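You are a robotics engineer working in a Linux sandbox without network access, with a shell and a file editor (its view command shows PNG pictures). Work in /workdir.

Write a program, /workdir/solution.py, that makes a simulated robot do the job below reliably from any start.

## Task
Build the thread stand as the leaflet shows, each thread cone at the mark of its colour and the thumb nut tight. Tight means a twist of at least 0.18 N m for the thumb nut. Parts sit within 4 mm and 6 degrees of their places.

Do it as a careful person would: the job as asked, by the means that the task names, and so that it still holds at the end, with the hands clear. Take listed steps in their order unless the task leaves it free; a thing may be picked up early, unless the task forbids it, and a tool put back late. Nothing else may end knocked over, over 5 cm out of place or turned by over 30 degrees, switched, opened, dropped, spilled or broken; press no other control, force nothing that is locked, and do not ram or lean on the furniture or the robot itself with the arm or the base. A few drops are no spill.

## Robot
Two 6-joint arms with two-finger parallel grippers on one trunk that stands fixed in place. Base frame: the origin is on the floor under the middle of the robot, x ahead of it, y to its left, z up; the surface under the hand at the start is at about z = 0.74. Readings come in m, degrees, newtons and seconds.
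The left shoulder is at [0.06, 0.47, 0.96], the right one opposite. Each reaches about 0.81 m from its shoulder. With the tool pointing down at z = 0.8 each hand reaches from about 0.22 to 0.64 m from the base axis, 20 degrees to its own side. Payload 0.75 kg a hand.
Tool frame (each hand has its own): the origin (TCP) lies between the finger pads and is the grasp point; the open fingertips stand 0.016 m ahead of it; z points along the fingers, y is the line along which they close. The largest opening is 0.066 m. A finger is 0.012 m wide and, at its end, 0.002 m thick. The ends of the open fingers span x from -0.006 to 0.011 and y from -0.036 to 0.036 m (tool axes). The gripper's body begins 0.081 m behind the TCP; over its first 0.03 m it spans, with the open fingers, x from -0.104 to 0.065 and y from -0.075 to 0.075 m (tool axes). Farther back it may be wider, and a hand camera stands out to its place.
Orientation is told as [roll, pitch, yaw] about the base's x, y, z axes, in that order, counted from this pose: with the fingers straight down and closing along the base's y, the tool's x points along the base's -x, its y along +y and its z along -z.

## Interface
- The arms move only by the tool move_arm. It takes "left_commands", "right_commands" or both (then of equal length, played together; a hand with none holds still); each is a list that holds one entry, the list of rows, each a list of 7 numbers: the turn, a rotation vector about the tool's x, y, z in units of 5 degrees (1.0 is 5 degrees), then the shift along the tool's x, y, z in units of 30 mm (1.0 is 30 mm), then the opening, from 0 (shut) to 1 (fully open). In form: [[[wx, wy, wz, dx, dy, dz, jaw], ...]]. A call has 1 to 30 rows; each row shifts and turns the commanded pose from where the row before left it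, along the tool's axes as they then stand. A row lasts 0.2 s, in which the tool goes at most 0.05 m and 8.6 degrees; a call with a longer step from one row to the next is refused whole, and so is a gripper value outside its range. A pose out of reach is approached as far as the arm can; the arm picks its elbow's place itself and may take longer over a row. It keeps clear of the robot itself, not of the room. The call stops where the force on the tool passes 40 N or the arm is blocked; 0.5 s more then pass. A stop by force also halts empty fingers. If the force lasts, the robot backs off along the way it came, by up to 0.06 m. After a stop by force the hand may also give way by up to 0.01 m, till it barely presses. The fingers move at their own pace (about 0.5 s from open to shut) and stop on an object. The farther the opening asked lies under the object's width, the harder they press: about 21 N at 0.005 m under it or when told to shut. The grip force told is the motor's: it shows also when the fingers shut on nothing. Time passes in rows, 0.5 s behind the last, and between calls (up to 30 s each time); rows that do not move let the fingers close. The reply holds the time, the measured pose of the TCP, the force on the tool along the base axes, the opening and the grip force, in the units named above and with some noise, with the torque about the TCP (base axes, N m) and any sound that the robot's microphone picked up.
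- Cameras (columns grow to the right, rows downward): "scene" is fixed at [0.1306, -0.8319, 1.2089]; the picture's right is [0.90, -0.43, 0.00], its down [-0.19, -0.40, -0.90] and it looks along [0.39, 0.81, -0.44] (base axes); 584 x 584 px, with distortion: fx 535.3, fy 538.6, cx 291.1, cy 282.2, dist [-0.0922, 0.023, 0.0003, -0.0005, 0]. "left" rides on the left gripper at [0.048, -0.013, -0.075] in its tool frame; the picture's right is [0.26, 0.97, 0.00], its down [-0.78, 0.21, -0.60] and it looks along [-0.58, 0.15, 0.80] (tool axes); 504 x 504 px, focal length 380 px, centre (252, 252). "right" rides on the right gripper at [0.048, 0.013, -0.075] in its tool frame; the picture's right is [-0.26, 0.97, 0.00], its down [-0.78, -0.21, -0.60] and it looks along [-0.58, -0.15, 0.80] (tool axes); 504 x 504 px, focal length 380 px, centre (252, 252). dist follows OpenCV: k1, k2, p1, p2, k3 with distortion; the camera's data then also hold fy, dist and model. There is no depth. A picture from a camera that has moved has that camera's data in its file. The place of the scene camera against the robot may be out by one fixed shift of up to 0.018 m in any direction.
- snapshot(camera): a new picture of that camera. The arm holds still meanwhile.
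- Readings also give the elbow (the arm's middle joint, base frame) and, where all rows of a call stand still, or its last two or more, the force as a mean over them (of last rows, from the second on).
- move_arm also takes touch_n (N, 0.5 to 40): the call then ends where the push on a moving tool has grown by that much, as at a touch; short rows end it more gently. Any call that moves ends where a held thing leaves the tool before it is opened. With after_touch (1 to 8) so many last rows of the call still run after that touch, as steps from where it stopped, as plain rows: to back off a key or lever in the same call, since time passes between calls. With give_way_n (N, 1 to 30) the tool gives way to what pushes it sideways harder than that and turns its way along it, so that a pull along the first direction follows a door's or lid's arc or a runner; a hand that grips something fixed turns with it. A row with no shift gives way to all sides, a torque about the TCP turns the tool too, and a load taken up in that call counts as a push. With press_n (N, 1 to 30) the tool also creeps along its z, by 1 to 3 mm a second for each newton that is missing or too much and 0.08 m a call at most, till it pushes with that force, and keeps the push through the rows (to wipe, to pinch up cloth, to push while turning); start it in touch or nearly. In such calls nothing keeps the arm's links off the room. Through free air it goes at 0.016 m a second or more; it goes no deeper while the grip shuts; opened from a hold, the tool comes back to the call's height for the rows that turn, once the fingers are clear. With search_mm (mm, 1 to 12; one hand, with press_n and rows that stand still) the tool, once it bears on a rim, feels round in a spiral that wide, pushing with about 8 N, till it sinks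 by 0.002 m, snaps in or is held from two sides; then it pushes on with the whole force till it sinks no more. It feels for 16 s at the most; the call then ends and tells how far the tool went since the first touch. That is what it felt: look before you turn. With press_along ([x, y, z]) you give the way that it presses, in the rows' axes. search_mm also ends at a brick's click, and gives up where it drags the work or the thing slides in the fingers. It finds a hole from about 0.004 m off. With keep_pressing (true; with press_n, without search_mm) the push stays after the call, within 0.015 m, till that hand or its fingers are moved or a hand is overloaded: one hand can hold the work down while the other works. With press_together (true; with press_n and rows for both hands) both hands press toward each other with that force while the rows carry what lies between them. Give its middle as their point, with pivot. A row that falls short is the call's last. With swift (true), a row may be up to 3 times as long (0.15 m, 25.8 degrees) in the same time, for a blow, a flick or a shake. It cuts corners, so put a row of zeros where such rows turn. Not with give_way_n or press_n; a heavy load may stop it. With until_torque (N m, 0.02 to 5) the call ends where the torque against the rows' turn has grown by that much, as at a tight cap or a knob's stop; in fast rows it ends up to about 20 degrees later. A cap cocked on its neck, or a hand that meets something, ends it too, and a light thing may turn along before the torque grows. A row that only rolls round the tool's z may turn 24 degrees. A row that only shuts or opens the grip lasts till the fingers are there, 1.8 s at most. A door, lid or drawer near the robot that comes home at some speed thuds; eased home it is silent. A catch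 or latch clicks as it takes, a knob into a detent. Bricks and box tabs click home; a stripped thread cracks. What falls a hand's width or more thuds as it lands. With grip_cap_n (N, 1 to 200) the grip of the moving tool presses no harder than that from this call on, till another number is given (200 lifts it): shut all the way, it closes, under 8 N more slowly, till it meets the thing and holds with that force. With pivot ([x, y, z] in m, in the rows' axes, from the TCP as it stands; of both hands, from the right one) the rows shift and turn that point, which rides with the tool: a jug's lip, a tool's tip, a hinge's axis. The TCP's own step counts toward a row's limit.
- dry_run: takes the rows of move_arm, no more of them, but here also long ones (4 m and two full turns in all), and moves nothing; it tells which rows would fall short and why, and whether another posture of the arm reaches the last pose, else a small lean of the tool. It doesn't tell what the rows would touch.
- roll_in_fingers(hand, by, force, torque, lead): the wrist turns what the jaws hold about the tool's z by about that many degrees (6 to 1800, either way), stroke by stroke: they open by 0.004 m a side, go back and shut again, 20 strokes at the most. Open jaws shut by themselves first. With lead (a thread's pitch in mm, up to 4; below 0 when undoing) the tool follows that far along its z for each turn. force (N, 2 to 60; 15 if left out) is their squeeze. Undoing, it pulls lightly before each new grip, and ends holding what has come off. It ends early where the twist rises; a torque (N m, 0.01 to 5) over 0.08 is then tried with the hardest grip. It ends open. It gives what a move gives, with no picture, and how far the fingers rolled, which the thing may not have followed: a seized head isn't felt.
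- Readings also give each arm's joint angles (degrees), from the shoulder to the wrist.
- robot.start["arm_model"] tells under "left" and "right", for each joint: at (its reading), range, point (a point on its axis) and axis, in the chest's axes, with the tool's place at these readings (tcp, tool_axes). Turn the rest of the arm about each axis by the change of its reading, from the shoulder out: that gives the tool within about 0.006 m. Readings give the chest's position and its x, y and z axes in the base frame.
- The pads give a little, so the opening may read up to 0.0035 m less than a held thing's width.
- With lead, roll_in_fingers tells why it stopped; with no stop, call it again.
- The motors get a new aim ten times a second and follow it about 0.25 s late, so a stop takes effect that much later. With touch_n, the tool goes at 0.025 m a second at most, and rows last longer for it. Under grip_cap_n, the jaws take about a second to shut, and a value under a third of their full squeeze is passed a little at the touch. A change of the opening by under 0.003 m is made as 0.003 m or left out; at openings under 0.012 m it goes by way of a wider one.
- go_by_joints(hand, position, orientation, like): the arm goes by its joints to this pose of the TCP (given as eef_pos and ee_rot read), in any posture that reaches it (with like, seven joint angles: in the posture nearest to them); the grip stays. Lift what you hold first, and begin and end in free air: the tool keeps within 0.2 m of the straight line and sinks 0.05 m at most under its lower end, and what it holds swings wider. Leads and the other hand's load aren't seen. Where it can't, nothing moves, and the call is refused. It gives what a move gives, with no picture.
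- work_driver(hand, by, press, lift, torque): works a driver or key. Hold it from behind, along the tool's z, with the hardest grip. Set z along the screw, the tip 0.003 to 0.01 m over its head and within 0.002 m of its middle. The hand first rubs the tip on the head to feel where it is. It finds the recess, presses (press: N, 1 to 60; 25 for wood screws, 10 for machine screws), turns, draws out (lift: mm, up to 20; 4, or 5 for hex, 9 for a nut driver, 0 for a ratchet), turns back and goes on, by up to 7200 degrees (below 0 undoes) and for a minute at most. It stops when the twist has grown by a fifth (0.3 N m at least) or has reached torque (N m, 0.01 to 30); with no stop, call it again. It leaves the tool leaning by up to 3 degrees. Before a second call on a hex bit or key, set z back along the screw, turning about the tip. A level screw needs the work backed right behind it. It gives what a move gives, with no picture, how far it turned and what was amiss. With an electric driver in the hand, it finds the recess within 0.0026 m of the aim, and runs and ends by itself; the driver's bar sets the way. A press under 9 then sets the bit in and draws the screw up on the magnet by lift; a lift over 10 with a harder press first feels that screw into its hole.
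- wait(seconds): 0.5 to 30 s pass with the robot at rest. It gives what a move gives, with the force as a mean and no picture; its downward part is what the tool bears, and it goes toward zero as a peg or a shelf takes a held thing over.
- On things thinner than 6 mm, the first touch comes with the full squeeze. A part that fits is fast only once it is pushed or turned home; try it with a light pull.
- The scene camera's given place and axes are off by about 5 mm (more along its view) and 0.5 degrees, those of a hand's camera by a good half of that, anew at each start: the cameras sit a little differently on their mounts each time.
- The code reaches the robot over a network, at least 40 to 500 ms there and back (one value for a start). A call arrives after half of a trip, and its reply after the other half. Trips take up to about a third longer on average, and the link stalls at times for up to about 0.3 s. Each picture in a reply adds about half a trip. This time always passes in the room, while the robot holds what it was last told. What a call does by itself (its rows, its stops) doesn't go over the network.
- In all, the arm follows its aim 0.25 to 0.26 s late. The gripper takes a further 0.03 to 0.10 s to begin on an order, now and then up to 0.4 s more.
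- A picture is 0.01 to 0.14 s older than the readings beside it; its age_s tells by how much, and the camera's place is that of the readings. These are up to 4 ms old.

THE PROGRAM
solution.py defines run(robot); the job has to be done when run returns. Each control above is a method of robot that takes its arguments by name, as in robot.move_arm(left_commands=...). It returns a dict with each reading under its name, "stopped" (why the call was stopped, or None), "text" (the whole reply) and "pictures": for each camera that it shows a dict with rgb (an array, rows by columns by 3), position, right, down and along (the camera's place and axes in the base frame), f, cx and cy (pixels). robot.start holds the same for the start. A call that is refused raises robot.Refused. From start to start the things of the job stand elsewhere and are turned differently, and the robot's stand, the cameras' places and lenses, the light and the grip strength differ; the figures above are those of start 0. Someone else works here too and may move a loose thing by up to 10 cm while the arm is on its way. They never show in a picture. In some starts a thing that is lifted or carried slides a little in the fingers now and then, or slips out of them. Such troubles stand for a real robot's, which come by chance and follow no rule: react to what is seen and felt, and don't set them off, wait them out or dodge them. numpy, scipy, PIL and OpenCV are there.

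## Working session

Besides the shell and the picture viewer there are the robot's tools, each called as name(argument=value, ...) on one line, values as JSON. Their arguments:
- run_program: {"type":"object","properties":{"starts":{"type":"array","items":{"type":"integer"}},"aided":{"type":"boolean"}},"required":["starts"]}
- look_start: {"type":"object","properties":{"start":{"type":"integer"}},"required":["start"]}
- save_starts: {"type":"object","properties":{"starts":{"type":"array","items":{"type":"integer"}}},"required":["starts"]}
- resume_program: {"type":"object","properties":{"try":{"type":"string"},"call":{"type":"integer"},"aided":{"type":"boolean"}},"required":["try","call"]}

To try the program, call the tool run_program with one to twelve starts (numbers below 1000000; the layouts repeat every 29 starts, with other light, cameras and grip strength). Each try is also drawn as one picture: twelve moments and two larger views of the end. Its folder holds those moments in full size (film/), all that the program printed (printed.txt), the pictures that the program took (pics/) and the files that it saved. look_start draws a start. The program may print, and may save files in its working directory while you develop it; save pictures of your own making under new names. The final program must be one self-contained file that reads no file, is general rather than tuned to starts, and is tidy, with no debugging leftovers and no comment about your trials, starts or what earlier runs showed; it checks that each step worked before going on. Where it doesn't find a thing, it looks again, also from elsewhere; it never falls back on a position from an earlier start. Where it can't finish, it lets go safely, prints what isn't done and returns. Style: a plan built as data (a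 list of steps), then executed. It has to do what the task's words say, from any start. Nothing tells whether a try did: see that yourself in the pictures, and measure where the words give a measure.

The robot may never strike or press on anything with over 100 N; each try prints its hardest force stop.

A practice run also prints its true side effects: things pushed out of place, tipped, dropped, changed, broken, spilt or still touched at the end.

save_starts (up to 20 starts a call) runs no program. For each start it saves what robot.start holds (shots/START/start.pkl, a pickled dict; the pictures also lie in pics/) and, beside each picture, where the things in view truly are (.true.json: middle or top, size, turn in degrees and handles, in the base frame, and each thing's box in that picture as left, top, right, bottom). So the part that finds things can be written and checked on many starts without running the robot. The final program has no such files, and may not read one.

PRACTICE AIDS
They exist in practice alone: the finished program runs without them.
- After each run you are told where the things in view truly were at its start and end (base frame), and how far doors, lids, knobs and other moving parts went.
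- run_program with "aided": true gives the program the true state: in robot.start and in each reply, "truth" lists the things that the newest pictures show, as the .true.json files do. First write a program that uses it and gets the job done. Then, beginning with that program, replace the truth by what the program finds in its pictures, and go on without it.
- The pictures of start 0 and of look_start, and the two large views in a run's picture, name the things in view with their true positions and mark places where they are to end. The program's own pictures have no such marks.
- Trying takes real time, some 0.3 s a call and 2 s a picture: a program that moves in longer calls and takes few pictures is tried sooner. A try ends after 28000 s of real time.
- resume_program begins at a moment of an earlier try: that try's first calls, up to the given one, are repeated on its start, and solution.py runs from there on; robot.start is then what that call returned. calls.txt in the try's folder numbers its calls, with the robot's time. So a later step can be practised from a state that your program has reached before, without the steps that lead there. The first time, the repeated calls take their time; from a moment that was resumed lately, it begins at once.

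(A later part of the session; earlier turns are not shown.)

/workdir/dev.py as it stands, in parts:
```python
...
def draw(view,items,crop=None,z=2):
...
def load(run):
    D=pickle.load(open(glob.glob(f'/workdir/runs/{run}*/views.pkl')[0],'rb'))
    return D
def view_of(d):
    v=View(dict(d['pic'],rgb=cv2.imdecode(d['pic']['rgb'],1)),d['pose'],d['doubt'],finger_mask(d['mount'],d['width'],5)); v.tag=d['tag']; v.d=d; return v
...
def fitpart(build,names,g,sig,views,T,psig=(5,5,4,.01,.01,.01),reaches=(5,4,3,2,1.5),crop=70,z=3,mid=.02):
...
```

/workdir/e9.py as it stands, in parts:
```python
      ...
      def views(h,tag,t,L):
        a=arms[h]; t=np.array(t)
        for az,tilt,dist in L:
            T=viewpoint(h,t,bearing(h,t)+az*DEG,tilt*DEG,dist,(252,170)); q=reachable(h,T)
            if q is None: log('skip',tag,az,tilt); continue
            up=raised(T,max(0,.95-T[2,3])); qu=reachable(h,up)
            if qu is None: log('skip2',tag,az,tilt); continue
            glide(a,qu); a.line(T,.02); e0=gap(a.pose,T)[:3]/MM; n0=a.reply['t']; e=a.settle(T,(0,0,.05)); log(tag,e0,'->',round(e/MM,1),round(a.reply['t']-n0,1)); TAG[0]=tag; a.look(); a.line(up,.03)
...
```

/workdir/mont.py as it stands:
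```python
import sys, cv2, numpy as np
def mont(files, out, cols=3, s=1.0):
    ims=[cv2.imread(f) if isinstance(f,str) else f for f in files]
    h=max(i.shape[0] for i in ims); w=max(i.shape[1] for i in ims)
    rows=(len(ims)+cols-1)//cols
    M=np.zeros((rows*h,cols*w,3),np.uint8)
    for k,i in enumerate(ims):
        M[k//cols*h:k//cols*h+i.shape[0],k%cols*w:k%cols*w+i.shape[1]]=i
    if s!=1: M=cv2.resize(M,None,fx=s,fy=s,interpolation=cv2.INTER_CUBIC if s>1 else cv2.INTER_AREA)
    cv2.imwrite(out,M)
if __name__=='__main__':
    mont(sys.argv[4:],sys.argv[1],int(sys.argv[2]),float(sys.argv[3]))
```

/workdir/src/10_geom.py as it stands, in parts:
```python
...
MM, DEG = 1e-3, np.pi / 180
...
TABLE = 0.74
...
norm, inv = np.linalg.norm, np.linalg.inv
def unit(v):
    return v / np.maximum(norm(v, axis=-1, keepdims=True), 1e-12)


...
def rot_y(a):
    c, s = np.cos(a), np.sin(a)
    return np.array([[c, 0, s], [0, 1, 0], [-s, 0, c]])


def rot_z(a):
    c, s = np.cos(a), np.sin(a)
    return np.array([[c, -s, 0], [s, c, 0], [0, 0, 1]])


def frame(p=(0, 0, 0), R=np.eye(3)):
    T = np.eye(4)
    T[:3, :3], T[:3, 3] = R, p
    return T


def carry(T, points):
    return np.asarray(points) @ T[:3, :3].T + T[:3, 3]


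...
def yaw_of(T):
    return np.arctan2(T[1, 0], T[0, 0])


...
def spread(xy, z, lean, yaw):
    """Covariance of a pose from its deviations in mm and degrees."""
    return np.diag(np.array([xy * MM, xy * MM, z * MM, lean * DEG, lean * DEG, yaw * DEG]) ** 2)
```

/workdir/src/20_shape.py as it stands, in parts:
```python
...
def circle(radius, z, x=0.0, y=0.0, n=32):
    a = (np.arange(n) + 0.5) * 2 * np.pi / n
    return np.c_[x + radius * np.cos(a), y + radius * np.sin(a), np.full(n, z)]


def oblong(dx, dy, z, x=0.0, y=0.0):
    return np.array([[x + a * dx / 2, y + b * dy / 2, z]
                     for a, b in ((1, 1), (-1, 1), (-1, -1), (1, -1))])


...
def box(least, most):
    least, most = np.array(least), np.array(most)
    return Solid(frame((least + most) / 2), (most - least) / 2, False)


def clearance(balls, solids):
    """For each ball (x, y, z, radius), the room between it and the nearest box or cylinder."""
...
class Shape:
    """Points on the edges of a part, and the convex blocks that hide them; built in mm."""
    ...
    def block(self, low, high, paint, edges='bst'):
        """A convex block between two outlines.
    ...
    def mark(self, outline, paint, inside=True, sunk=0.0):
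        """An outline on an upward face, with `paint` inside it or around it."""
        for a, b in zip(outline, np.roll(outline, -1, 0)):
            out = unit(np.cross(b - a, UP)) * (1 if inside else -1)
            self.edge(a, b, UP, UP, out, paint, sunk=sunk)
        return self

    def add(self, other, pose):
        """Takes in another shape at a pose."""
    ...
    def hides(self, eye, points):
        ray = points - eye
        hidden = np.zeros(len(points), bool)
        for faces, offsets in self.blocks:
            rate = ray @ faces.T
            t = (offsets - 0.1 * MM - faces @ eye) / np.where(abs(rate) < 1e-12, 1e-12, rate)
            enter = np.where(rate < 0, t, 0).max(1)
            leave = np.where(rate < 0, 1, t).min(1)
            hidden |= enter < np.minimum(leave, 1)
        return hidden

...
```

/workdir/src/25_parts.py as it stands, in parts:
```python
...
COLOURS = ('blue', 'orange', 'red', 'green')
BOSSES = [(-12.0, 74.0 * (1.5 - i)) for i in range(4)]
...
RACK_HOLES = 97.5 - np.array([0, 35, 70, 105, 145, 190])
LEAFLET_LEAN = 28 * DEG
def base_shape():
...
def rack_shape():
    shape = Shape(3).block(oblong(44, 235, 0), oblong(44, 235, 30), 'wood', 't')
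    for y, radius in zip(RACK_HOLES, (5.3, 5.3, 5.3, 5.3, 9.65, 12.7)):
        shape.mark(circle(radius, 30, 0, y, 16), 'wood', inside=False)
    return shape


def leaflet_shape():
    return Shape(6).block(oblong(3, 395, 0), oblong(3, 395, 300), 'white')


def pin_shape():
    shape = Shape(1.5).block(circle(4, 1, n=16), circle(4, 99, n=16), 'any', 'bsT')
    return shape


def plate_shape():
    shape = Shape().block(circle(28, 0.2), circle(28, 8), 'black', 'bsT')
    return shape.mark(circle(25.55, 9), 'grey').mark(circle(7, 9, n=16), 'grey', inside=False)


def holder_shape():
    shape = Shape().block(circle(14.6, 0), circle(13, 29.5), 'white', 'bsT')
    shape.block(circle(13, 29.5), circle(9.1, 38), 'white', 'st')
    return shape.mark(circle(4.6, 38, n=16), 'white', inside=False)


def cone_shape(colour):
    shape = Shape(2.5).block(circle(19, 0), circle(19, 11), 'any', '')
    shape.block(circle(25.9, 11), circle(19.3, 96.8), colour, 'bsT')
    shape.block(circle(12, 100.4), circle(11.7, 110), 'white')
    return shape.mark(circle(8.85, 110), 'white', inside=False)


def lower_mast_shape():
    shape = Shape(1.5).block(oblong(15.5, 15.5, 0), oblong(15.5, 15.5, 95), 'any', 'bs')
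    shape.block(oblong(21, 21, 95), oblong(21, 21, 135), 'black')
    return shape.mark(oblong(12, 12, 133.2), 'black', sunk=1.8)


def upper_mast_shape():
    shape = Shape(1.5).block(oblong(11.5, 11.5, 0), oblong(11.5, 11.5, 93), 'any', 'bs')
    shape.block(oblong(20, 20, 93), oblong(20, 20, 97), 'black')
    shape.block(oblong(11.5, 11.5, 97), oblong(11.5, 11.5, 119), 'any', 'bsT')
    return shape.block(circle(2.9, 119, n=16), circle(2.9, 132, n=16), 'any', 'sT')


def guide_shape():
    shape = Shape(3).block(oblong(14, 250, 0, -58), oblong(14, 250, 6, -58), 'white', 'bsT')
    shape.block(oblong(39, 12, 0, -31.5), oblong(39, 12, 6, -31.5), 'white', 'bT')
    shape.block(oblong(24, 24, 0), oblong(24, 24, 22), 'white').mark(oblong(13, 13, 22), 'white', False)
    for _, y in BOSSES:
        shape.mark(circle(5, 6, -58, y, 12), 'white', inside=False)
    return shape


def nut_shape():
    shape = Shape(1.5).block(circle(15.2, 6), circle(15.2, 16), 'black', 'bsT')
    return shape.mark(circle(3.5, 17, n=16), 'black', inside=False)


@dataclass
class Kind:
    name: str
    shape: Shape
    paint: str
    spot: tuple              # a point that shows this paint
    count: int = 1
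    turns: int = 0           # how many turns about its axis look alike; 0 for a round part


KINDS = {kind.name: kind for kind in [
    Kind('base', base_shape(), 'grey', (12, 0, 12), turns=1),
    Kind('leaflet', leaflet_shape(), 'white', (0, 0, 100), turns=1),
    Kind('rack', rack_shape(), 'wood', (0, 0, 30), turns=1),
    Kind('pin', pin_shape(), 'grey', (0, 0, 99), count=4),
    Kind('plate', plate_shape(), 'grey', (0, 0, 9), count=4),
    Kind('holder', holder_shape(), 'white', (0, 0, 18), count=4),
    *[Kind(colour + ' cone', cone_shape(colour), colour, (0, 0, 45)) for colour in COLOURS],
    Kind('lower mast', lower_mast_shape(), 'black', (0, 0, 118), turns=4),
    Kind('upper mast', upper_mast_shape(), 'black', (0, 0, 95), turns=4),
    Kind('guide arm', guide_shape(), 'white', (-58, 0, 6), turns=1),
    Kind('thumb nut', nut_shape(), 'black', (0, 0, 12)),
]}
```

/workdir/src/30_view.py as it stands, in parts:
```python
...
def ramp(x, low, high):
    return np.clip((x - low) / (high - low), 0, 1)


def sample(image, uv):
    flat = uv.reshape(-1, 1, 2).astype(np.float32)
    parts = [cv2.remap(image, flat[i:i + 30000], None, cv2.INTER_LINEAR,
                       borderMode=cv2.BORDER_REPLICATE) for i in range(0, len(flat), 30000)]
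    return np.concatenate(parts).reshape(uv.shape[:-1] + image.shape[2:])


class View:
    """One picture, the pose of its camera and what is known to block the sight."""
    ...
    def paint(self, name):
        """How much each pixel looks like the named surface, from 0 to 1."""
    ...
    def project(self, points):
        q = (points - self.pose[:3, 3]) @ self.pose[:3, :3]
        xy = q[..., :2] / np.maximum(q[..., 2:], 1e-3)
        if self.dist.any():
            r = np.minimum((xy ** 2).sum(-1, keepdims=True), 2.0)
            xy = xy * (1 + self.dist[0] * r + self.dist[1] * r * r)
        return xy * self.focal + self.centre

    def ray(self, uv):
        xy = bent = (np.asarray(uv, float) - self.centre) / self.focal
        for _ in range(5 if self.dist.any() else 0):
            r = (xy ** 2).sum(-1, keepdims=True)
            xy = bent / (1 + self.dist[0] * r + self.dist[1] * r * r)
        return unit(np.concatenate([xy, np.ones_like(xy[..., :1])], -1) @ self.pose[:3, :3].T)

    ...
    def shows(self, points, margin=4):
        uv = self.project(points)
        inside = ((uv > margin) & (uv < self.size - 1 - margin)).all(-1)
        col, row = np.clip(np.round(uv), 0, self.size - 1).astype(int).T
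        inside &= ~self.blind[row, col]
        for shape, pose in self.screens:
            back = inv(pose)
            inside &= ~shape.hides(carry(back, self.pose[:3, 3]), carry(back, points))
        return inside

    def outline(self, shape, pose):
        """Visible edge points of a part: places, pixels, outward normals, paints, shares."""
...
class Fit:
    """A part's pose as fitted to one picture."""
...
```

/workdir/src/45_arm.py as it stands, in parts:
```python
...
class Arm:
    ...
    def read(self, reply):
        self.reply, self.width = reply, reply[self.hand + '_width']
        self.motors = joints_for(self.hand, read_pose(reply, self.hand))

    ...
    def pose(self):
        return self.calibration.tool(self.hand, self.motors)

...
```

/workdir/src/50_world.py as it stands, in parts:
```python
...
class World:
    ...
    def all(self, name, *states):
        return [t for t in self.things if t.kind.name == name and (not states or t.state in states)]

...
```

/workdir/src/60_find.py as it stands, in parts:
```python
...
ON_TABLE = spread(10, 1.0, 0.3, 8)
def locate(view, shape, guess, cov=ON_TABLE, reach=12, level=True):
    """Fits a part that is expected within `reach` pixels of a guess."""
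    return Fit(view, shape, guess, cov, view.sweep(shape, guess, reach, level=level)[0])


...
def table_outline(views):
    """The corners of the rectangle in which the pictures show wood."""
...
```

View /workdir/v/a.png

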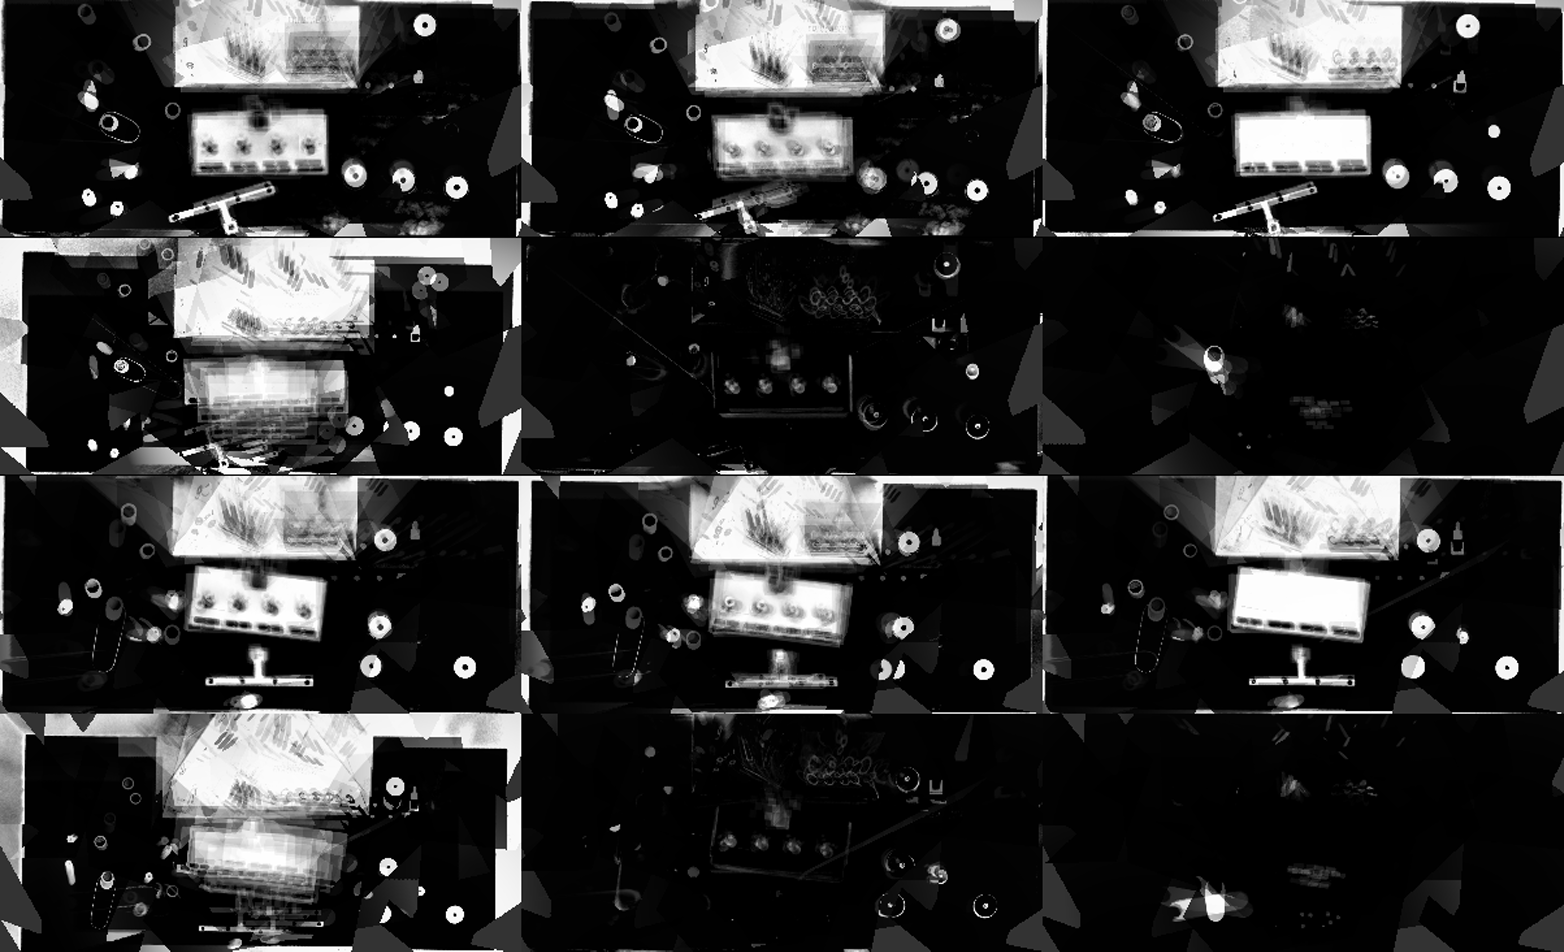

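```bash
cd /workdir; python - <<'E'
s=open('src/25_parts.py').read()
a=s.index("@dataclass\nclass Kind")
s=s[:a]+'''@dataclass
class Kind:
    name: str
    shape: Shape
    paint: str
    level: float             # a height at which it shows this paint
    count: int = 1
    turns: int = 0           # how many turns about its axis look alike; 0 for a round part


KINDS = {kind.name: kind for kind in [
    Kind('base', base_shape(), 'grey', 10, turns=1),
    Kind('leaflet', leaflet_shape(), 'white', 3, turns=1),
    Kind('rack', rack_shape(), 'wood', 29, turns=1),
    Kind('pin', pin_shape(), 'grey', 98, count=4),
    Kind('plate', plate_shape(), 'grey', 7.5, count=4),
    Kind('holder', holder_shape(), 'white', 25, count=4),
    *[Kind(colour + ' cone', cone_shape(colour), colour, 60) for colour in COLOURS],
    Kind('lower mast', lower_mast_shape(), 'black', 128, turns=4),
    Kind('upper mast', upper_mast_shape(), 'black', 96, turns=4),
    Kind('guide arm', guide_shape(), 'white', 5.5, turns=1),
    Kind('thumb nut', nut_shape(), 'black', 12),
]}
'''
s=s.replace('''    return Shape(6).block(oblong(3, 395, 0), oblong(3, 395, 300), 'white')''','''    shape = Shape(6).block(oblong(250, 395, 0, 125), oblong(4, 395, 265, 141), 'white')
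    return shape''')
open('src/25_parts.py','w').write(s)
E
cat > t16.py <<'E'
from dev import *
def mosaic(views,paint,grid):
    total,seen=np.zeros((2,len(grid)))
    for view in views:
        sight=view.pose[:3,3]-grid
        w=view.shows(grid)*ramp(unit(sight)[:,2],.35,.7)/(sight**2).sum(1)
        total+=w*sample(view.paint(paint),view.project(grid)); seen+=w
    return (total+.1)/(seen+.5)
PITCH=.003
def hunches(kind,views,area,foot=TABLE,yaws=None,n=8):
    xs,ys=(np.arange(a,b,PITCH) for a,b in zip(*area))
    cells=lambda xs,ys,z:np.stack(np.broadcast_arrays(xs[:,None],ys,z),-1).reshape(-1,3)
    M=mosaic(views,kind.paint,cells(xs,ys,foot+kind.level*MM)).reshape(len(xs),-1).astype(np.float32)
    r=int(norm(kind.shape.data[:,:2],axis=1).max()/PITCH)+5; o=np.arange(-r,r+1)*PITCH
    if yaws is None: yaws=np.arange(0,2*np.pi/kind.turns,min(2/r,.4)) if kind.turns else [0]
    S=[]
    for yaw in yaws:
        P=cells(o,o,kind.level*MM)@rot_z(yaw); d=clearance(np.c_[P,np.zeros(len(P))],[s for s in kind.shape.solids if abs(s.pose[2,3]-kind.level*MM)<=s.half[2]])
        i,g=d<=0,(d>.004)&(d<.012)
        S.append(cv2.filter2D(M,-1,(i/i.sum()-g/g.sum()).reshape(len(o),-1).astype(np.float32),borderType=cv2.BORDER_CONSTANT))
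    best,S=np.argmax(S,0),np.max(S,0); out=[]
    for _ in range(n):
        i,j=np.unravel_index(S.argmax(),S.shape); out.append((S[i,j],frame([xs[i],ys[j],foot],rot_z(yaws[best[i,j]]))))
        S[np.hypot(*np.ogrid[-i:len(xs)-i,-j:len(ys)-j])<7]=-1
    return out
def guide(g):
    bw,bl,bh,bx,sw,sh,hw,hh,hi,er,ez,ei=g
    s=Shape(2).block(oblong(bw,bl,0,bx),oblong(bw,bl,bh,bx),'white','bst')
    L=-bx-bw/2-hw/2
    s.block(oblong(L,sw,0,-hw/2-L/2),oblong(L,sw,sh,-hw/2-L/2),'white','bT')
    s.block(oblong(hw,hw,0),oblong(hw,hw,hh),'white').mark(oblong(hi,hi,hh),'white',False)
    for (_,y),c in zip(BOSSES,COLOURS): s.mark(circle(er,ez,bx,y,16),c)
    return s
def leaf(g):
    w,h,b=g
    return Shape(5).block(oblong(200,w,0,100),oblong(4,w,h,b+2),'white')
if __name__=='__main__':
  ims=[]
  for s in (0,13,20,27):
    D=load('013_start%d'%s); A=[view_of(d) for d in D['views']]; V=[v for v in A if v.tag in('cal','survey')]
    area=table_outline([v for v in V if v.tag=='survey'])
    H=hunches(KINDS['guide arm'],V,area,n=2); print([(round(a,2),T[:2,3],round(yaw_of(T)/DEG)) for a,T in H])
    G=[v for v in A if v.tag=='guide' or v.tag=='survey' and v.shows(H[0][1][None,:3,3])[0]]
    ims+=fitpart(guide,'bw,bl,bh,bx,sw,sh,hw,hh,hi,er,ez,ei',[12,238,8,-58,12,8,24,20,13,4.5,8.5,2],[2,8,2,2,2,2,2,4,2,1,1,1],G,H[0][1],(5,5,.3,.01,.01,3),(12,8,6,4,3,2,1.5),crop=200,z=1)[1:2]
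    B=D['cal']['x'][-3:]
    H=hunches(KINDS['leaflet'],V,(area[0],area[1]+[.1,0]),yaws=np.arange(-16,17)*DEG,n=2); print([(round(a,2),T[:2,3],round(yaw_of(T)/DEG)) for a,T in H],B)
    G=[v for v in A if v.tag=='cal']
    I=fitpart(leaf,'w,h,b',[395,265,141],[10,15,15],G,H[0][1],(10,10,.3,.01,.01,3),(15,12,8,6,4,3,2),crop=250,z=1); ims+=[I[1]]
  mont(ims,'v/a.png',4,.9)
E
python t16.py
```

```text
[(np.float32(0.6), array([0.216, 0.112]), -165), (np.float32(0.43), array([0.327, 0.148]), 16)]
support 0.97 bw=14.11(0.06) bl=244.42(0.47) bh=0.12(0.19) bx=-58.11(0.10) sw=13.50(0.19) sh=0.60(0.45) hw=24.29(0.14) hh=12.34(0.30) hi=11.38(0.20) er=5.85(0.05) ez=0.50(0.22) ei=2.00(1.00) x=0.76(0.17) y=-1.16(0.18) z=9.25(0.24) lx=-0.01(0.01) ly=-0.01(0.01) yaw=0.29(0.04)
[(np.float32(0.38), array([ 0.597, -0.095]), 0), (np.float32(0.38), array([ 0.597, -0.047]), 0)] [0.407 0.036 0.009]Traceback (most recent call last):
  File "/workdir/t16.py", line 48, in <module>
    I=fitpart(leaf,'w,h,b',[395,265,141],[10,15,15],G,H[0][1],(10,10,.3,.01,.01,3),(15,12,8,6,4,3,2),crop=250,z=1); ims+=[I[1]]
  File "/workdir/dev.py", line 78, in fitpart
    with contextlib.redirect_stdout(io.StringIO()) as o: G=refine(b,G,[[v,frame(T[:3,3])] for v in views],np.r_[np.broadcast_to(sig,n),psig],2,spread(.01,.01,.001,.001),r,names+',x,y,z,lx,ly,yaw')
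                                                           ~~~~~~^^^^^^^^^^^^^^^^^^^^^^^^^^^^^^^^^^^^^^^^^^^^^^^^^^^^^^^^^^^^^^^^^^^^^^^^^^^^^^^^^^^^^^^^^^^^^^^^^^^^^^^^^^^^^^^^^^^^^^^^^^^^^^^^^^^
  File "/workdir/dev.py", line 37, in refine
    P,uv,n,pa,w=v.outline(sh,T); off,wo=v.edges(uv,n,pa,reach)
                                        ~~~~~~~^^^^^^^^^^^^^^^
  File "/workdir/src/30_view.py", line 117, in edges
    steps, slope, worth = self.profiles(uv, normal, paint, int(np.ceil(reach)) + 1)
                          ~~~~~~~~~~~~~^^^^^^^^^^^^^^^^^^^^^^^^^^^^^^^^^^^^^^^^^^^^
  File "/workdir/src/30_view.py", line 105, in profiles
    colour = sum(sample(self.rgb, spots + k * tangent) for k in (-1, 0, 1)) / 3
             ~~~^^^^^^^^^^^^^^^^^^^^^^^^^^^^^^^^^^^^^^^^^^^^^^^^^^^^^^^^^^^
  File "/workdir/src/30_view.py", line 105, in <genexpr>
    colour = sum(sample(self.rgb, spots + k * tangent) for k in (-1, 0, 1)) / 3
                 ~~~~~~^^^^^^^^^^^^^^^^^^^^^^^^^^^^^^^
  File "/workdir/src/30_view.py", line 12, in sample
    return np.concatenate(parts).reshape(uv.shape[:-1] + image.shape[2:])
           ~~~~~~~~~~~~~~^^^^^^^
ValueError: need at least one array to concatenate
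```

View /workdir/v/a.png

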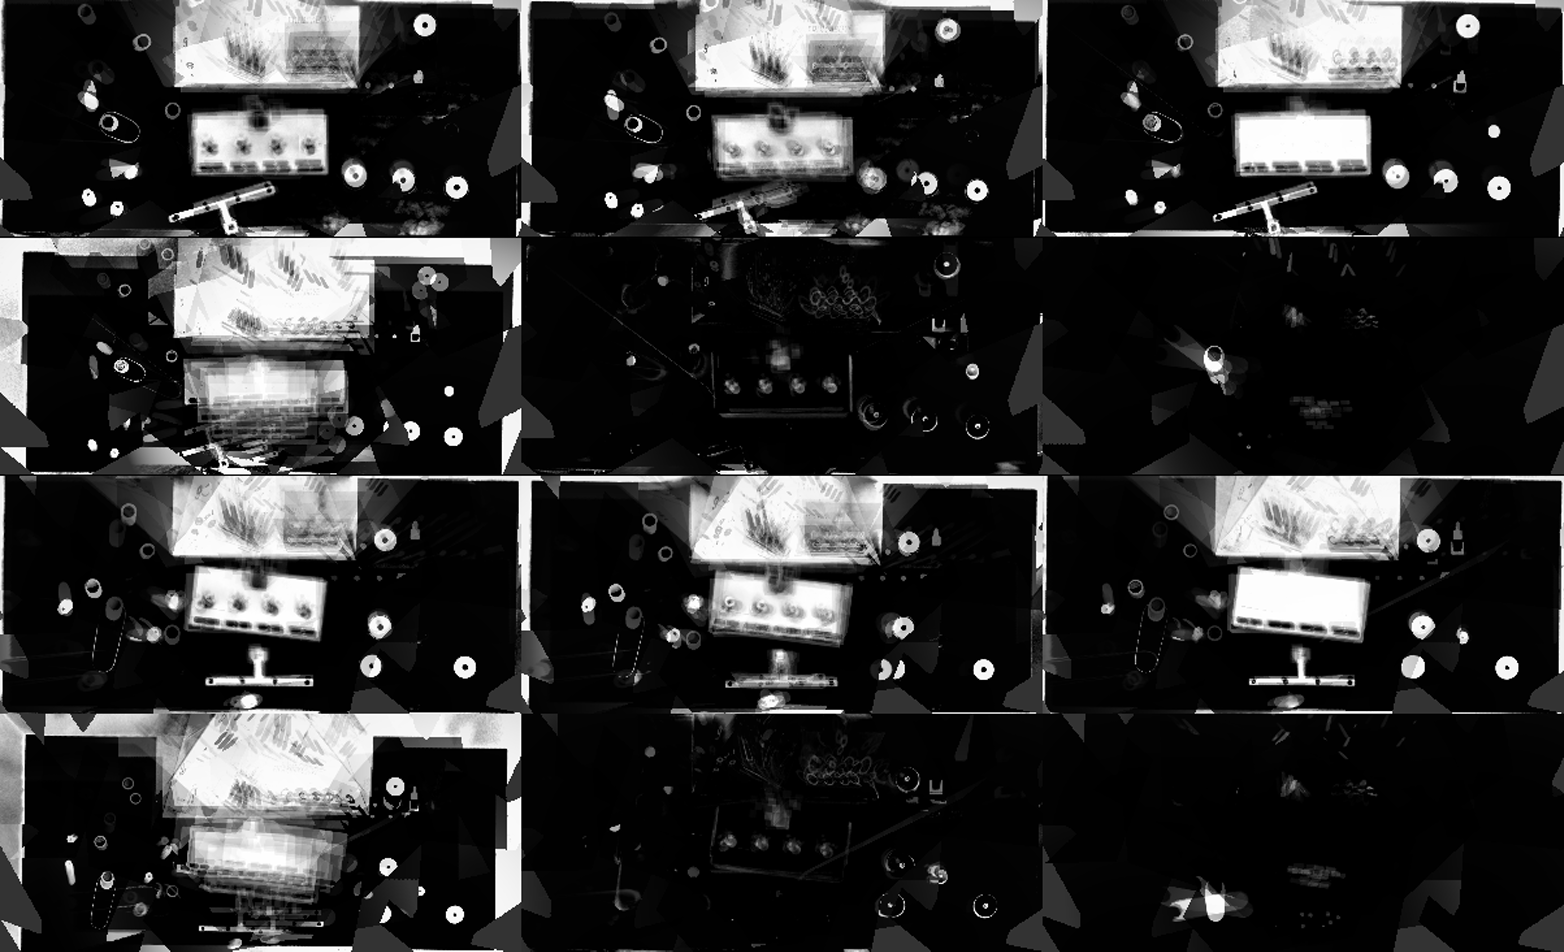

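```bash
cd /workdir; sed -i 's/P,uv,n,pa,w=v.outline(sh,T); off,wo=v.edges(uv,n,pa,reach)/P,uv,n,pa,w=v.outline(sh,T)\n            if len(uv)<8: continue\n            off,wo=v.edges(uv,n,pa,reach)/' dev.py
python - <<'E'
s=open('t16.py').read()
s=s.replace("yaws=None,n=8):","yaws=None,n=8,solids=None):").replace("[s for s in kind.shape.solids if abs(s.pose[2,3]-kind.level*MM)<=s.half[2]]","solids or kind.shape.solids")
s=s.replace("yaws=np.arange(-16,17)*DEG,n=2)","yaws=np.arange(-16,17)*DEG,n=2,solids=[box((0,-.198,-1),(.015,.198,1))])")
s=s.replace("[12,238,8,-58,12,8,24,20,13,4.5,8.5,2],[2,8,2,2,2,2,2,4,2,1,1,1],G,H[0][1],(5,5,.3,.01,.01,3),(12,8,6,4,3,2,1.5)","[14,244,10,-58,12,10,24,22,12,5.8,10.4,2],[2,8,.5,2,2,1,2,1,2,1,1,1],G,locate(G[1],guide([14,244,10,-58,12,10,24,22,12,5.8,10.4,2]),H[0][1]).pose,(5,5,1,.01,.01,3),(3,2,1.5)")
open('t16.py','w').write(s)
E
python t16.py
```

```text
[(np.float32(0.6), array([0.216, 0.112]), -165), (np.float32(0.43), array([0.327, 0.148]), 16)]
support 0.93 bw=14.09(0.06) bl=244.10(0.49) bh=9.80(0.26) bx=-58.01(0.11) sw=13.58(0.22) sh=10.14(0.48) hw=24.21(0.13) hh=22.02(0.33) hi=11.34(0.20) er=5.85(0.05) ez=10.03(0.29) ei=2.00(1.00) x=0.38(0.17) y=0.14(0.18) z=-0.05(0.39) lx=0.00(0.01) ly=-0.00(0.01) yaw=-0.01(0.04)
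[(np.float32(0.46), array([0.825, 0.442]), 0), (np.float32(0.46), array([ 0.825, -0.29 ]), 0)] [0.407 0.036 0.009]
support 0.16 w=353.73(2.57) h=267.29(0.84) b=167.00(2.78) x=-40.16(1.72) y=-34.61(1.72) z=-0.23(0.30) lx=-0.00(0.01) ly=0.00(0.01) yaw=5.93(0.27)
[(np.float32(0.51), array([0.783, 0.525]), 180), (np.float32(0.5), array([0.345, 0.054]), -178)]
support 0.17 bw=13.36(1.32) bl=247.33(3.32) bh=9.20(0.42) bx=-58.11(1.48) sw=12.21(1.94) sh=9.95(0.96) hw=23.20(1.80) hh=21.70(0.86) hi=11.51(1.94) er=5.81(1.00) ez=10.40(0.99) ei=2.00(1.00) x=1.52(1.64) y=2.23(1.64) z=-1.30(0.76) lx=0.00(0.01) ly=0.00(0.01) yaw=0.05(0.31)
[(np.float32(0.41), array([0.93, 0.36]), 0), (np.float32(0.41), array([0.93 , 0.336]), 0)] [0.549 0.061 0.045]
support 0.19 w=368.66(1.90) h=257.63(0.51) b=134.53(2.46) x=-5.68(1.27) y=-13.30(1.31) z=0.92(0.29) lx=-0.00(0.01) ly=-0.00(0.01) yaw=-1.00(0.28)
[(np.float32(0.58), array([ 0.83 , -0.385]), 180), (np.float32(0.55), array([ 0.83 , -0.364]), 180)]
support 0.11 bw=13.37(1.60) bl=243.96(3.95) bh=8.64(0.40) bx=-57.92(1.87) sw=12.02(1.98) sh=9.80(0.99) hw=23.97(1.99) hh=22.00(1.00) hi=12.00(2.00) er=5.80(1.00) ez=10.39(1.00) ei=2.00(1.00) x=-0.02(2.37) y=0.20(2.04) z=-0.18(0.96) lx=0.00(0.01) ly=-0.00(0.01) yaw=-0.03(0.30)
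[(np.float32(0.44), array([0.977, 0.488]), 0), (np.float32(0.43), array([0.977, 0.434]), 0)] [ 0.582  0.086 -0.083]
support 0.19 w=378.71(3.03) h=257.94(0.53) b=166.73(1.76) x=-3.39(1.48) y=-0.51(1.91) z=1.64(0.28) lx=-0.01(0.01) ly=-0.00(0.01) yaw=-3.70(0.25)
[(np.float32(0.74), array([0.378, 0.043]), 0), (np.float32(0.58), array([0.261, 0.064]), 180)]
support 0.94 bw=14.12(0.05) bl=244.29(0.56) bh=9.79(0.08) bx=-58.04(0.16) sw=13.83(0.13) sh=9.33(0.24) hw=24.23(0.11) hh=21.80(0.18) hi=12.26(0.30) er=5.84(0.05) ez=10.03(0.12) ei=2.00(1.00) x=-0.67(0.25) y=0.46(0.16) z=0.62(0.25) lx=-0.00(0.01) ly=0.00(0.01) yaw=-0.02(0.03)
[(np.float32(0.46), array([0.312, 0.058]), -1), (np.float32(0.46), array([0.312, 0.079]), -1)] [ 0.495  0.043 -0.121]
support 0.09 w=388.57(0.82) h=261.89(0.38) b=140.21(0.39) x=2.10(0.27) y=-8.16(0.44) z=4.26(0.28) lx=-0.03(0.01) ly=0.00(0.01) yaw=0.45(0.09)
```

View /workdir/v/a.png

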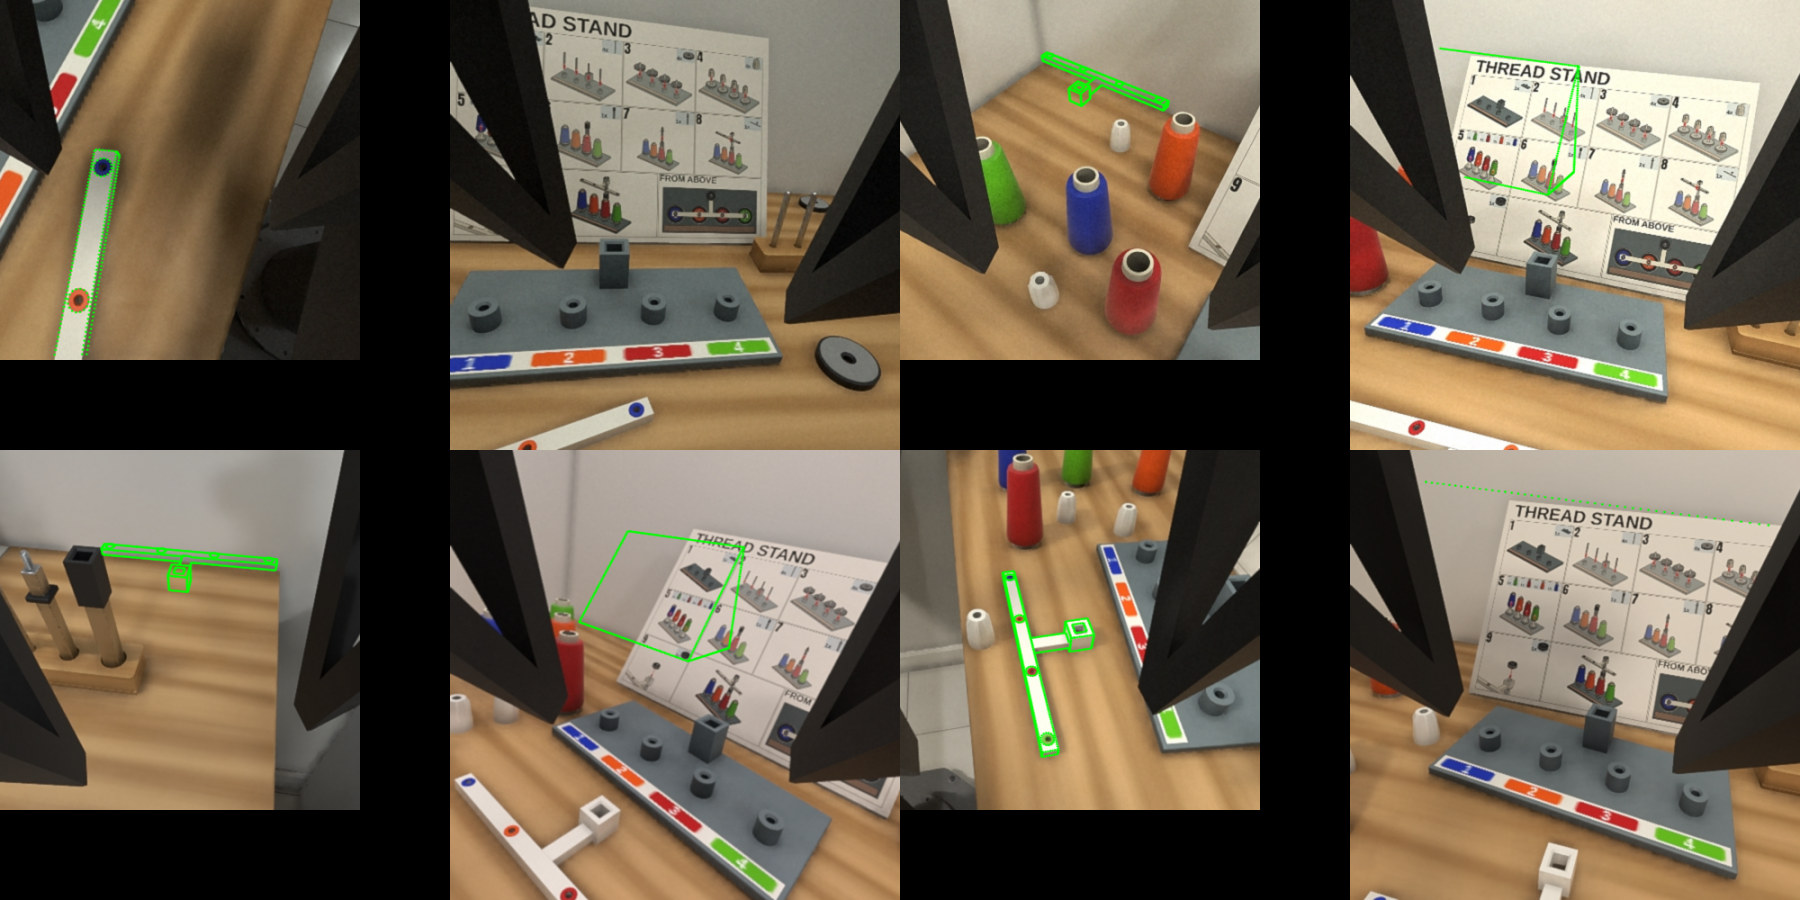

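```bash
cd /workdir; python - <<'E'
s=open('src/25_parts.py').read()
a=s.index("def guide_shape"); b=s.index("def nut_shape")
s=s[:a]+'''def guide_shape():
    shape = Shape(2.5).block(oblong(14.1, 244.2, 0, -58), oblong(14.1, 244.2, 9.9, -58), 'white')
    shape.block(oblong(39, 13.8, 0, -31.5), oblong(39, 13.8, 9.9, -31.5), 'white', 'bT')
    shape.block(oblong(24.2, 24.2, 0), oblong(24.2, 24.2, 22), 'white').mark(oblong(12, 12, 22), 'white', False)
    for _, y in BOSSES:
        shape.mark(circle(5.85, 10.1, -58, y, 16), 'white', inside=False)
    return shape


'''+s[b:]
s=s.replace("guide_shape(), 'white', 5.5","guide_shape(), 'white', 9.5")
a=s.index("def leaflet_shape"); b=s.index("def pin_shape")
s=s[:a]+'''def leaflet_shape():
    """A tent card; its front sheet stands on the y axis."""
    shape = Shape(6).add(Shape(6).block(oblong(1, 395, 0), oblong(1, 395, 300), 'white'), frame(R=rot_y(LEAFLET_LEAN)))
    shape.solids += [box((x, -0.198, 0), (0.29, 0.198, x / np.tan(LEAFLET_LEAN))) for x in np.arange(0.01, 0.145, 0.02)]
    return shape


'''+s[b:]
open('src/25_parts.py','w').write(s)
s=open('src/30_view.py').read()
s=s.replace("for i in range(0, len(flat), 30000)]\n    return np.concatenate(parts)","for i in range(0, len(flat), 30000)]\n    return np.concatenate(parts or [np.zeros(0)])")
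s=s.replace('''            back = inv(pose)
            inside &= ~shape.hides(carry(back, self.pose[:3, 3]), carry(back, points))
''','''            back = inv(pose)
            inside[inside] = ~shape.hides(carry(back, self.pose[:3, 3]), carry(back, points[inside]))
''')
open('src/30_view.py','w').write(s)
s=open('src/20_shape.py').read()
s=s.replace('''        hidden = np.zeros(len(points), bool)
        for faces, offsets in self.blocks:
            rate = ray @ faces.T
''','''        hidden = np.zeros(len(points), bool)
        least, most = self.data[:, :3].min(0), self.data[:, :3].max(0)
        near = norm(np.cross(unit(ray), (least + most) / 2 - eye), axis=1) < norm(most - least) / 2 + 0.01
        for faces, offsets in self.blocks if near.any() else ():
            rate = ray[near] @ faces.T
''').replace("hidden |= enter","hidden[near] |= enter")
open('src/20_shape.py','w').write(s)
E
cat > t17.py <<'E'
from dev import *
PITCH = 0.003
def cells(xs, ys, z):
    return np.stack(np.broadcast_arrays(xs[:, None], ys, z), -1).reshape(-1, 3)
def hunches(kind, views, area, count, foot=TABLE, yaws=None, solids=None):
    solids = solids or kind.shape.solids
    span = int(norm(kind.shape.data[:, :2], axis=1).max() / PITCH) + 5
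    xs, ys = (np.arange(a - 0.015, b + 0.015, PITCH) for a, b in zip(*area))
    grid = cells(xs, ys, foot + kind.level * MM)
    total, seen = np.zeros((2, len(grid)))
    for view in views:
        sight = view.pose[:3, 3] - grid
        weight = view.frames(grid) * ramp(unit(sight)[:, 2], 0.35, 0.7) / (sight ** 2).sum(1)
        total += weight * sample(view.paint(kind.paint), view.project(grid))
        seen += weight
    painted = ((total + 0.1) / (seen + 0.5)).reshape(len(xs), -1).astype(np.float32)
    if yaws is None:
        yaws = np.arange(0, 2 * np.pi / kind.turns, min(2 / span, 0.4)) if kind.turns else [0]
    offsets, scores = np.arange(-span, span + 1) * PITCH, []
    for yaw in yaws:
        spots = cells(offsets, offsets, kind.level * MM) @ rot_z(yaw)
        away = clearance(np.c_[spots, np.zeros(len(spots))], solids).reshape(len(offsets), -1)
        inside, ring = away <= 0, (away > 0.004) & (away < 0.012)
        scores.append(cv2.filter2D(painted, -1, np.float32(inside / inside.sum() - ring / ring.sum())))
    best, score, found = np.argmax(scores, 0), np.max(scores, 0), []
    score[:5] = score[-5:] = score[:, :5] = score[:, -5:] = 0
    while len(found) < count and score.max() > 0.08:
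        i, j = np.unravel_index(score.argmax(), score.shape)
        found.append(frame([xs[i], ys[j], foot], rot_z(yaws[best[i, j]]))); SC.append(score.max())
        score[np.hypot(*np.ogrid[-i:len(xs) - i, -j:len(ys) - j]) < 7] = 0
    return found
def frames(self,points,margin=4):
    uv = self.project(points)
    inside = ((uv > margin) & (uv < self.size - 1 - margin)).all(-1)
    col, row = np.clip(np.round(uv), 0, self.size - 1).astype(int).T
    return inside & ~self.blind[row, col]
View.frames=frames
def confirm(shape, guess, views, off=0.012, cov=ON_TABLE):
    sizes = [view.outline(shape, guess)[4].sum() for view in views]
    fits = []
    for i in np.argsort(sizes)[::-1][:3]:
        if sizes[i] > max(12, 0.45 * max(sizes)):
            reach = int(np.clip(off * 380 / norm(views[i].pose[:3, 3] - guess[:3, 3]), 6, 60))
            fits.append(locate(views[i], shape, guess, cov, reach))
    if not fits: return guess,0,0,0
    best = max(fits, key=lambda fit: fit.count * fit.support)
    fits = [best if fit is best else Fit(fit.view, shape, best.pose, spread(2, 1, 0.3, 1)) for fit in fits]
    return best.pose, float(np.mean([fit.support for fit in fits])), best.count, [round(f.support,2) for f in fits]
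def loaded():
    s=Shape().add(KINDS['rack'].shape,np.eye(4))
    for y,n in zip(RACK_HOLES,['pin']*4+['upper mast','lower mast']): s.add(KINDS[n].shape,frame([0,y*MM,.006]))
    return s
if __name__=='__main__':
  ims=[]
  for s in [int(a) for a in sys.argv[1:]]:
    D=load('013_start%d'%s); A=[view_of(d) for d in D['views']]; V=[v for v in A if v.tag in('cal','survey')]
    area=table_outline([v for v in V if v.tag=='survey']); B=D['cal']['x'][-3:]
    screens=[(KINDS['base'].shape,frame([B[0],B[1],TABLE],rot_z(B[2])))]
    for v in V: v.screens=screens
    for name in ['leaflet','rack']+[c+' cone' for c in COLOURS]+['guide arm','holder','plate','thumb nut']:
        t0=time.time(); SC=[]; kind=KINDS[name]; shape=kind.shape; off=.012; cov=ON_TABLE
        if name=='leaflet': H=hunches(kind,V,(area[0]+[.2,.3],area[1]-[.1,.3]),5,yaws=np.arange(-16,17)*DEG,solids=[box((0,-.198,-1),(.015,.198,1))]); off=.03; cov=spread(20,1,.3,3)
        elif name=='rack':
            H=[frame(T[:3,3]-[0,0,.006],rot_z(y*DEG))@frame([0,-RACK_HOLES[5]*MM,0]) for T in hunches(KINDS['lower mast'],V,area,3,TABLE+.006) for y in range(-9,10,3)]; shape=loaded(); SC=np.repeat(SC,7)
        else: H=hunches(kind,V,area,kind.count*2+5)
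        t1=time.time(); R=[(*confirm(shape,T,V,off,cov),sc,T) for T,sc in zip(H,SC)]
        R.sort(key=lambda r:-r[1]); print(s,name,'%.1f %.1f s'%(t1-t0,time.time()-t1))
        for r in R[:kind.count+2]: print('    ',r[0][:2,3],round(yaw_of(r[0])/DEG),'sup %.2f n %d'%r[1:3],r[3],'hunch %.2f'%r[4],(r[0]-r[5])[:2,3]*1000)
        screens+=[(shape,r[0]) for r in R[:kind.count]]
    for v in V: v.screens=[]
    ims+=[draw(v,screens,z=1) for v in V if v.tag=='survey']+[draw(V[i],screens,z=1) for i in (1,8)]
  mont(ims,'v/a.png',4,.9)
E
python t17.py 13
```

```text
13 leaflet 0.5 1.3 s
     [0.658 0.064] 0 sup 0.76 n 168 [0.83, 0.8, 0.65] hunch 0.34 [ 10.844 -10.648]
     [0.658 0.065] 0 sup 0.76 n 167 [0.83, 0.81, 0.64] hunch 0.31 [ 10.897 -31.285]
     [0.675 0.071] 0 sup 0.67 n 177 [0.8, 0.58, 0.63] hunch 0.37 [28.357 16.613]
13 rack 0.7 12.3 s
     [ 0.595 -0.279] 0 sup 0.83 n 367 [0.87, 0.82, 0.79] hunch 0.65 [-1.959 -2.898]
     [ 0.595 -0.279] 0 sup 0.83 n 366 [0.87, 0.82, 0.8] hunch 0.65 [ 7.519 -2.453]
     [ 0.595 -0.279] 0 sup 0.82 n 367 [0.87, 0.81, 0.79] hunch 0.65 [ 2.799 -2.799]
13 blue cone 1.8 1.6 s
     [0.589 0.356] -2 sup 0.73 n 80 [0.65, 0.73, 0.8] hunch 0.26 [15.604 10.53 ]
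     [0.59  0.355] -1 sup 0.72 n 79 [0.65, 0.72, 0.8] hunch 0.52 [-1.224 -1.765]
     [0.608 0.351] 0 sup 0.23 n 46 [0.08, 0.14, 0.48] hunch 0.17 [ 4.644 11.834]
13 orange cone 1.9 1.8 s
     [0.71  0.321] -1 sup 0.71 n 91 [0.92, 0.96, 0.24] hunch 0.26 [13.735 -9.479]
     [0.71 0.32] -1 sup 0.70 n 91 [0.92, 0.96, 0.23] hunch 0.20 [16.601 11.43 ]
     [0.71  0.321] -1 sup 0.70 n 91 [0.91, 0.97, 0.23] hunch 0.51 [-4.036  2.567]
13 red cone 1.8 2.0 s
     [0.539 0.258] 0 sup 0.62 n 131 [0.86, 0.1, 0.89] hunch 0.23 [ 2.087 15.419]
     [0.538 0.259] -1 sup 0.62 n 134 [0.86, 0.08, 0.9] hunch 0.50 [ 1.488 -5.055]
     [0.544 0.27 ] 0 sup 0.61 n 101 [0.18, 0.83, 0.83] hunch 0.25 [-8.258 -8.923]
13 green cone 1.8 1.3 s
     [0.563 0.464] 0 sup 0.95 n 48 [0.93, 0.95, 0.96] hunch 0.26 [-7.348 17.177]
     [0.563 0.465] 1 sup 0.94 n 144 [0.93, 0.96] hunch 0.47 [-1.451 -3.246]
     [0.579 0.465] 0 sup 0.25 n 56 [0.06, 0.58, 0.12] hunch 0.18 [-5.589  0.141]
13 guide arm 2.0 1.4 s
     [0.357 0.052] -176 sup 0.47 n 302 [0.93, 0.15, 0.34] hunch 0.50 [14.682  1.051]
     [0.328 0.124] 0 sup 0.21 n 121 [0.37, 0.05] hunch 0.41 [-7.63  -1.606]
     [ 0.34  -0.315] 0 sup 0.21 n 59 [0.21] hunch 0.42 [1.273 3.301]
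13 holder 0.4 2.5 s
     [0.742 0.417] 0 sup 0.98 n 47 [0.98, 0.98, 0.99] hunch 0.62 [-1.672  0.4  ]
     [0.366 0.258] 0 sup 0.98 n 55 [0.96, 0.99] hunch 0.76 [2.963 0.466]
     [0.507 0.353] 0 sup 0.96 n 48 [0.94, 0.97, 0.99] hunch 0.73 [0.481 1.618]
     [0.421 0.226] 1 sup 0.78 n 57 [0.95, 0.49, 0.89] hunch 0.64 [0.922 9.515]
     [0.421 0.226] -1 sup 0.59 n 56 [0.95, 0.48, 0.33] hunch 0.48 [ -2.064 -11.439]
     [0.347 0.046] 0 sup 0.25 n 20 [0.37, 0.29, 0.09] hunch 0.49 [ 1.848 -5.162]
13 plate 0.6 3.4 s
     [ 0.47  -0.306] 0 sup 0.80 n 99 [0.96, 0.72, 0.73] hunch 0.84 [1.645 0.25 ]
     [ 0.391 -0.396] 0 sup 0.75 n 72 [0.75] hunch 0.84 [1.438 0.441]
     [ 0.338 -0.298] 0 sup 0.74 n 79 [0.74] hunch 0.82 [-0.829  1.76 ]
     [ 0.398 -0.18 ] 0 sup 0.71 n 74 [0.74, 0.65, 0.73] hunch 0.78 [-0.671 -0.041]
     [ 0.385 -0.191] 0 sup 0.32 n 47 [0.09, 0.8, 0.07] hunch 0.32 [1.43 4.49]
     [0.663 0.225] -1 sup 0.30 n 11 [0.3, 0.25, 0.35] hunch 0.27 [-6.463 -8.85 ]
13 thumb nut 0.6 1.0 s
     [ 0.628 -0.472] 0 sup 0.74 n 26 [0.76, 0.73] hunch 0.82 [ 0.89  -0.688]
     [0.561 0.492] 0 sup 0.00 n 0 [0.0] hunch 0.31 [0.03  0.068]
     [ 0.642 -0.369] 0 sup 0.00 n 0 [0.0] hunch 0.38 [0.004 0.033]
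```

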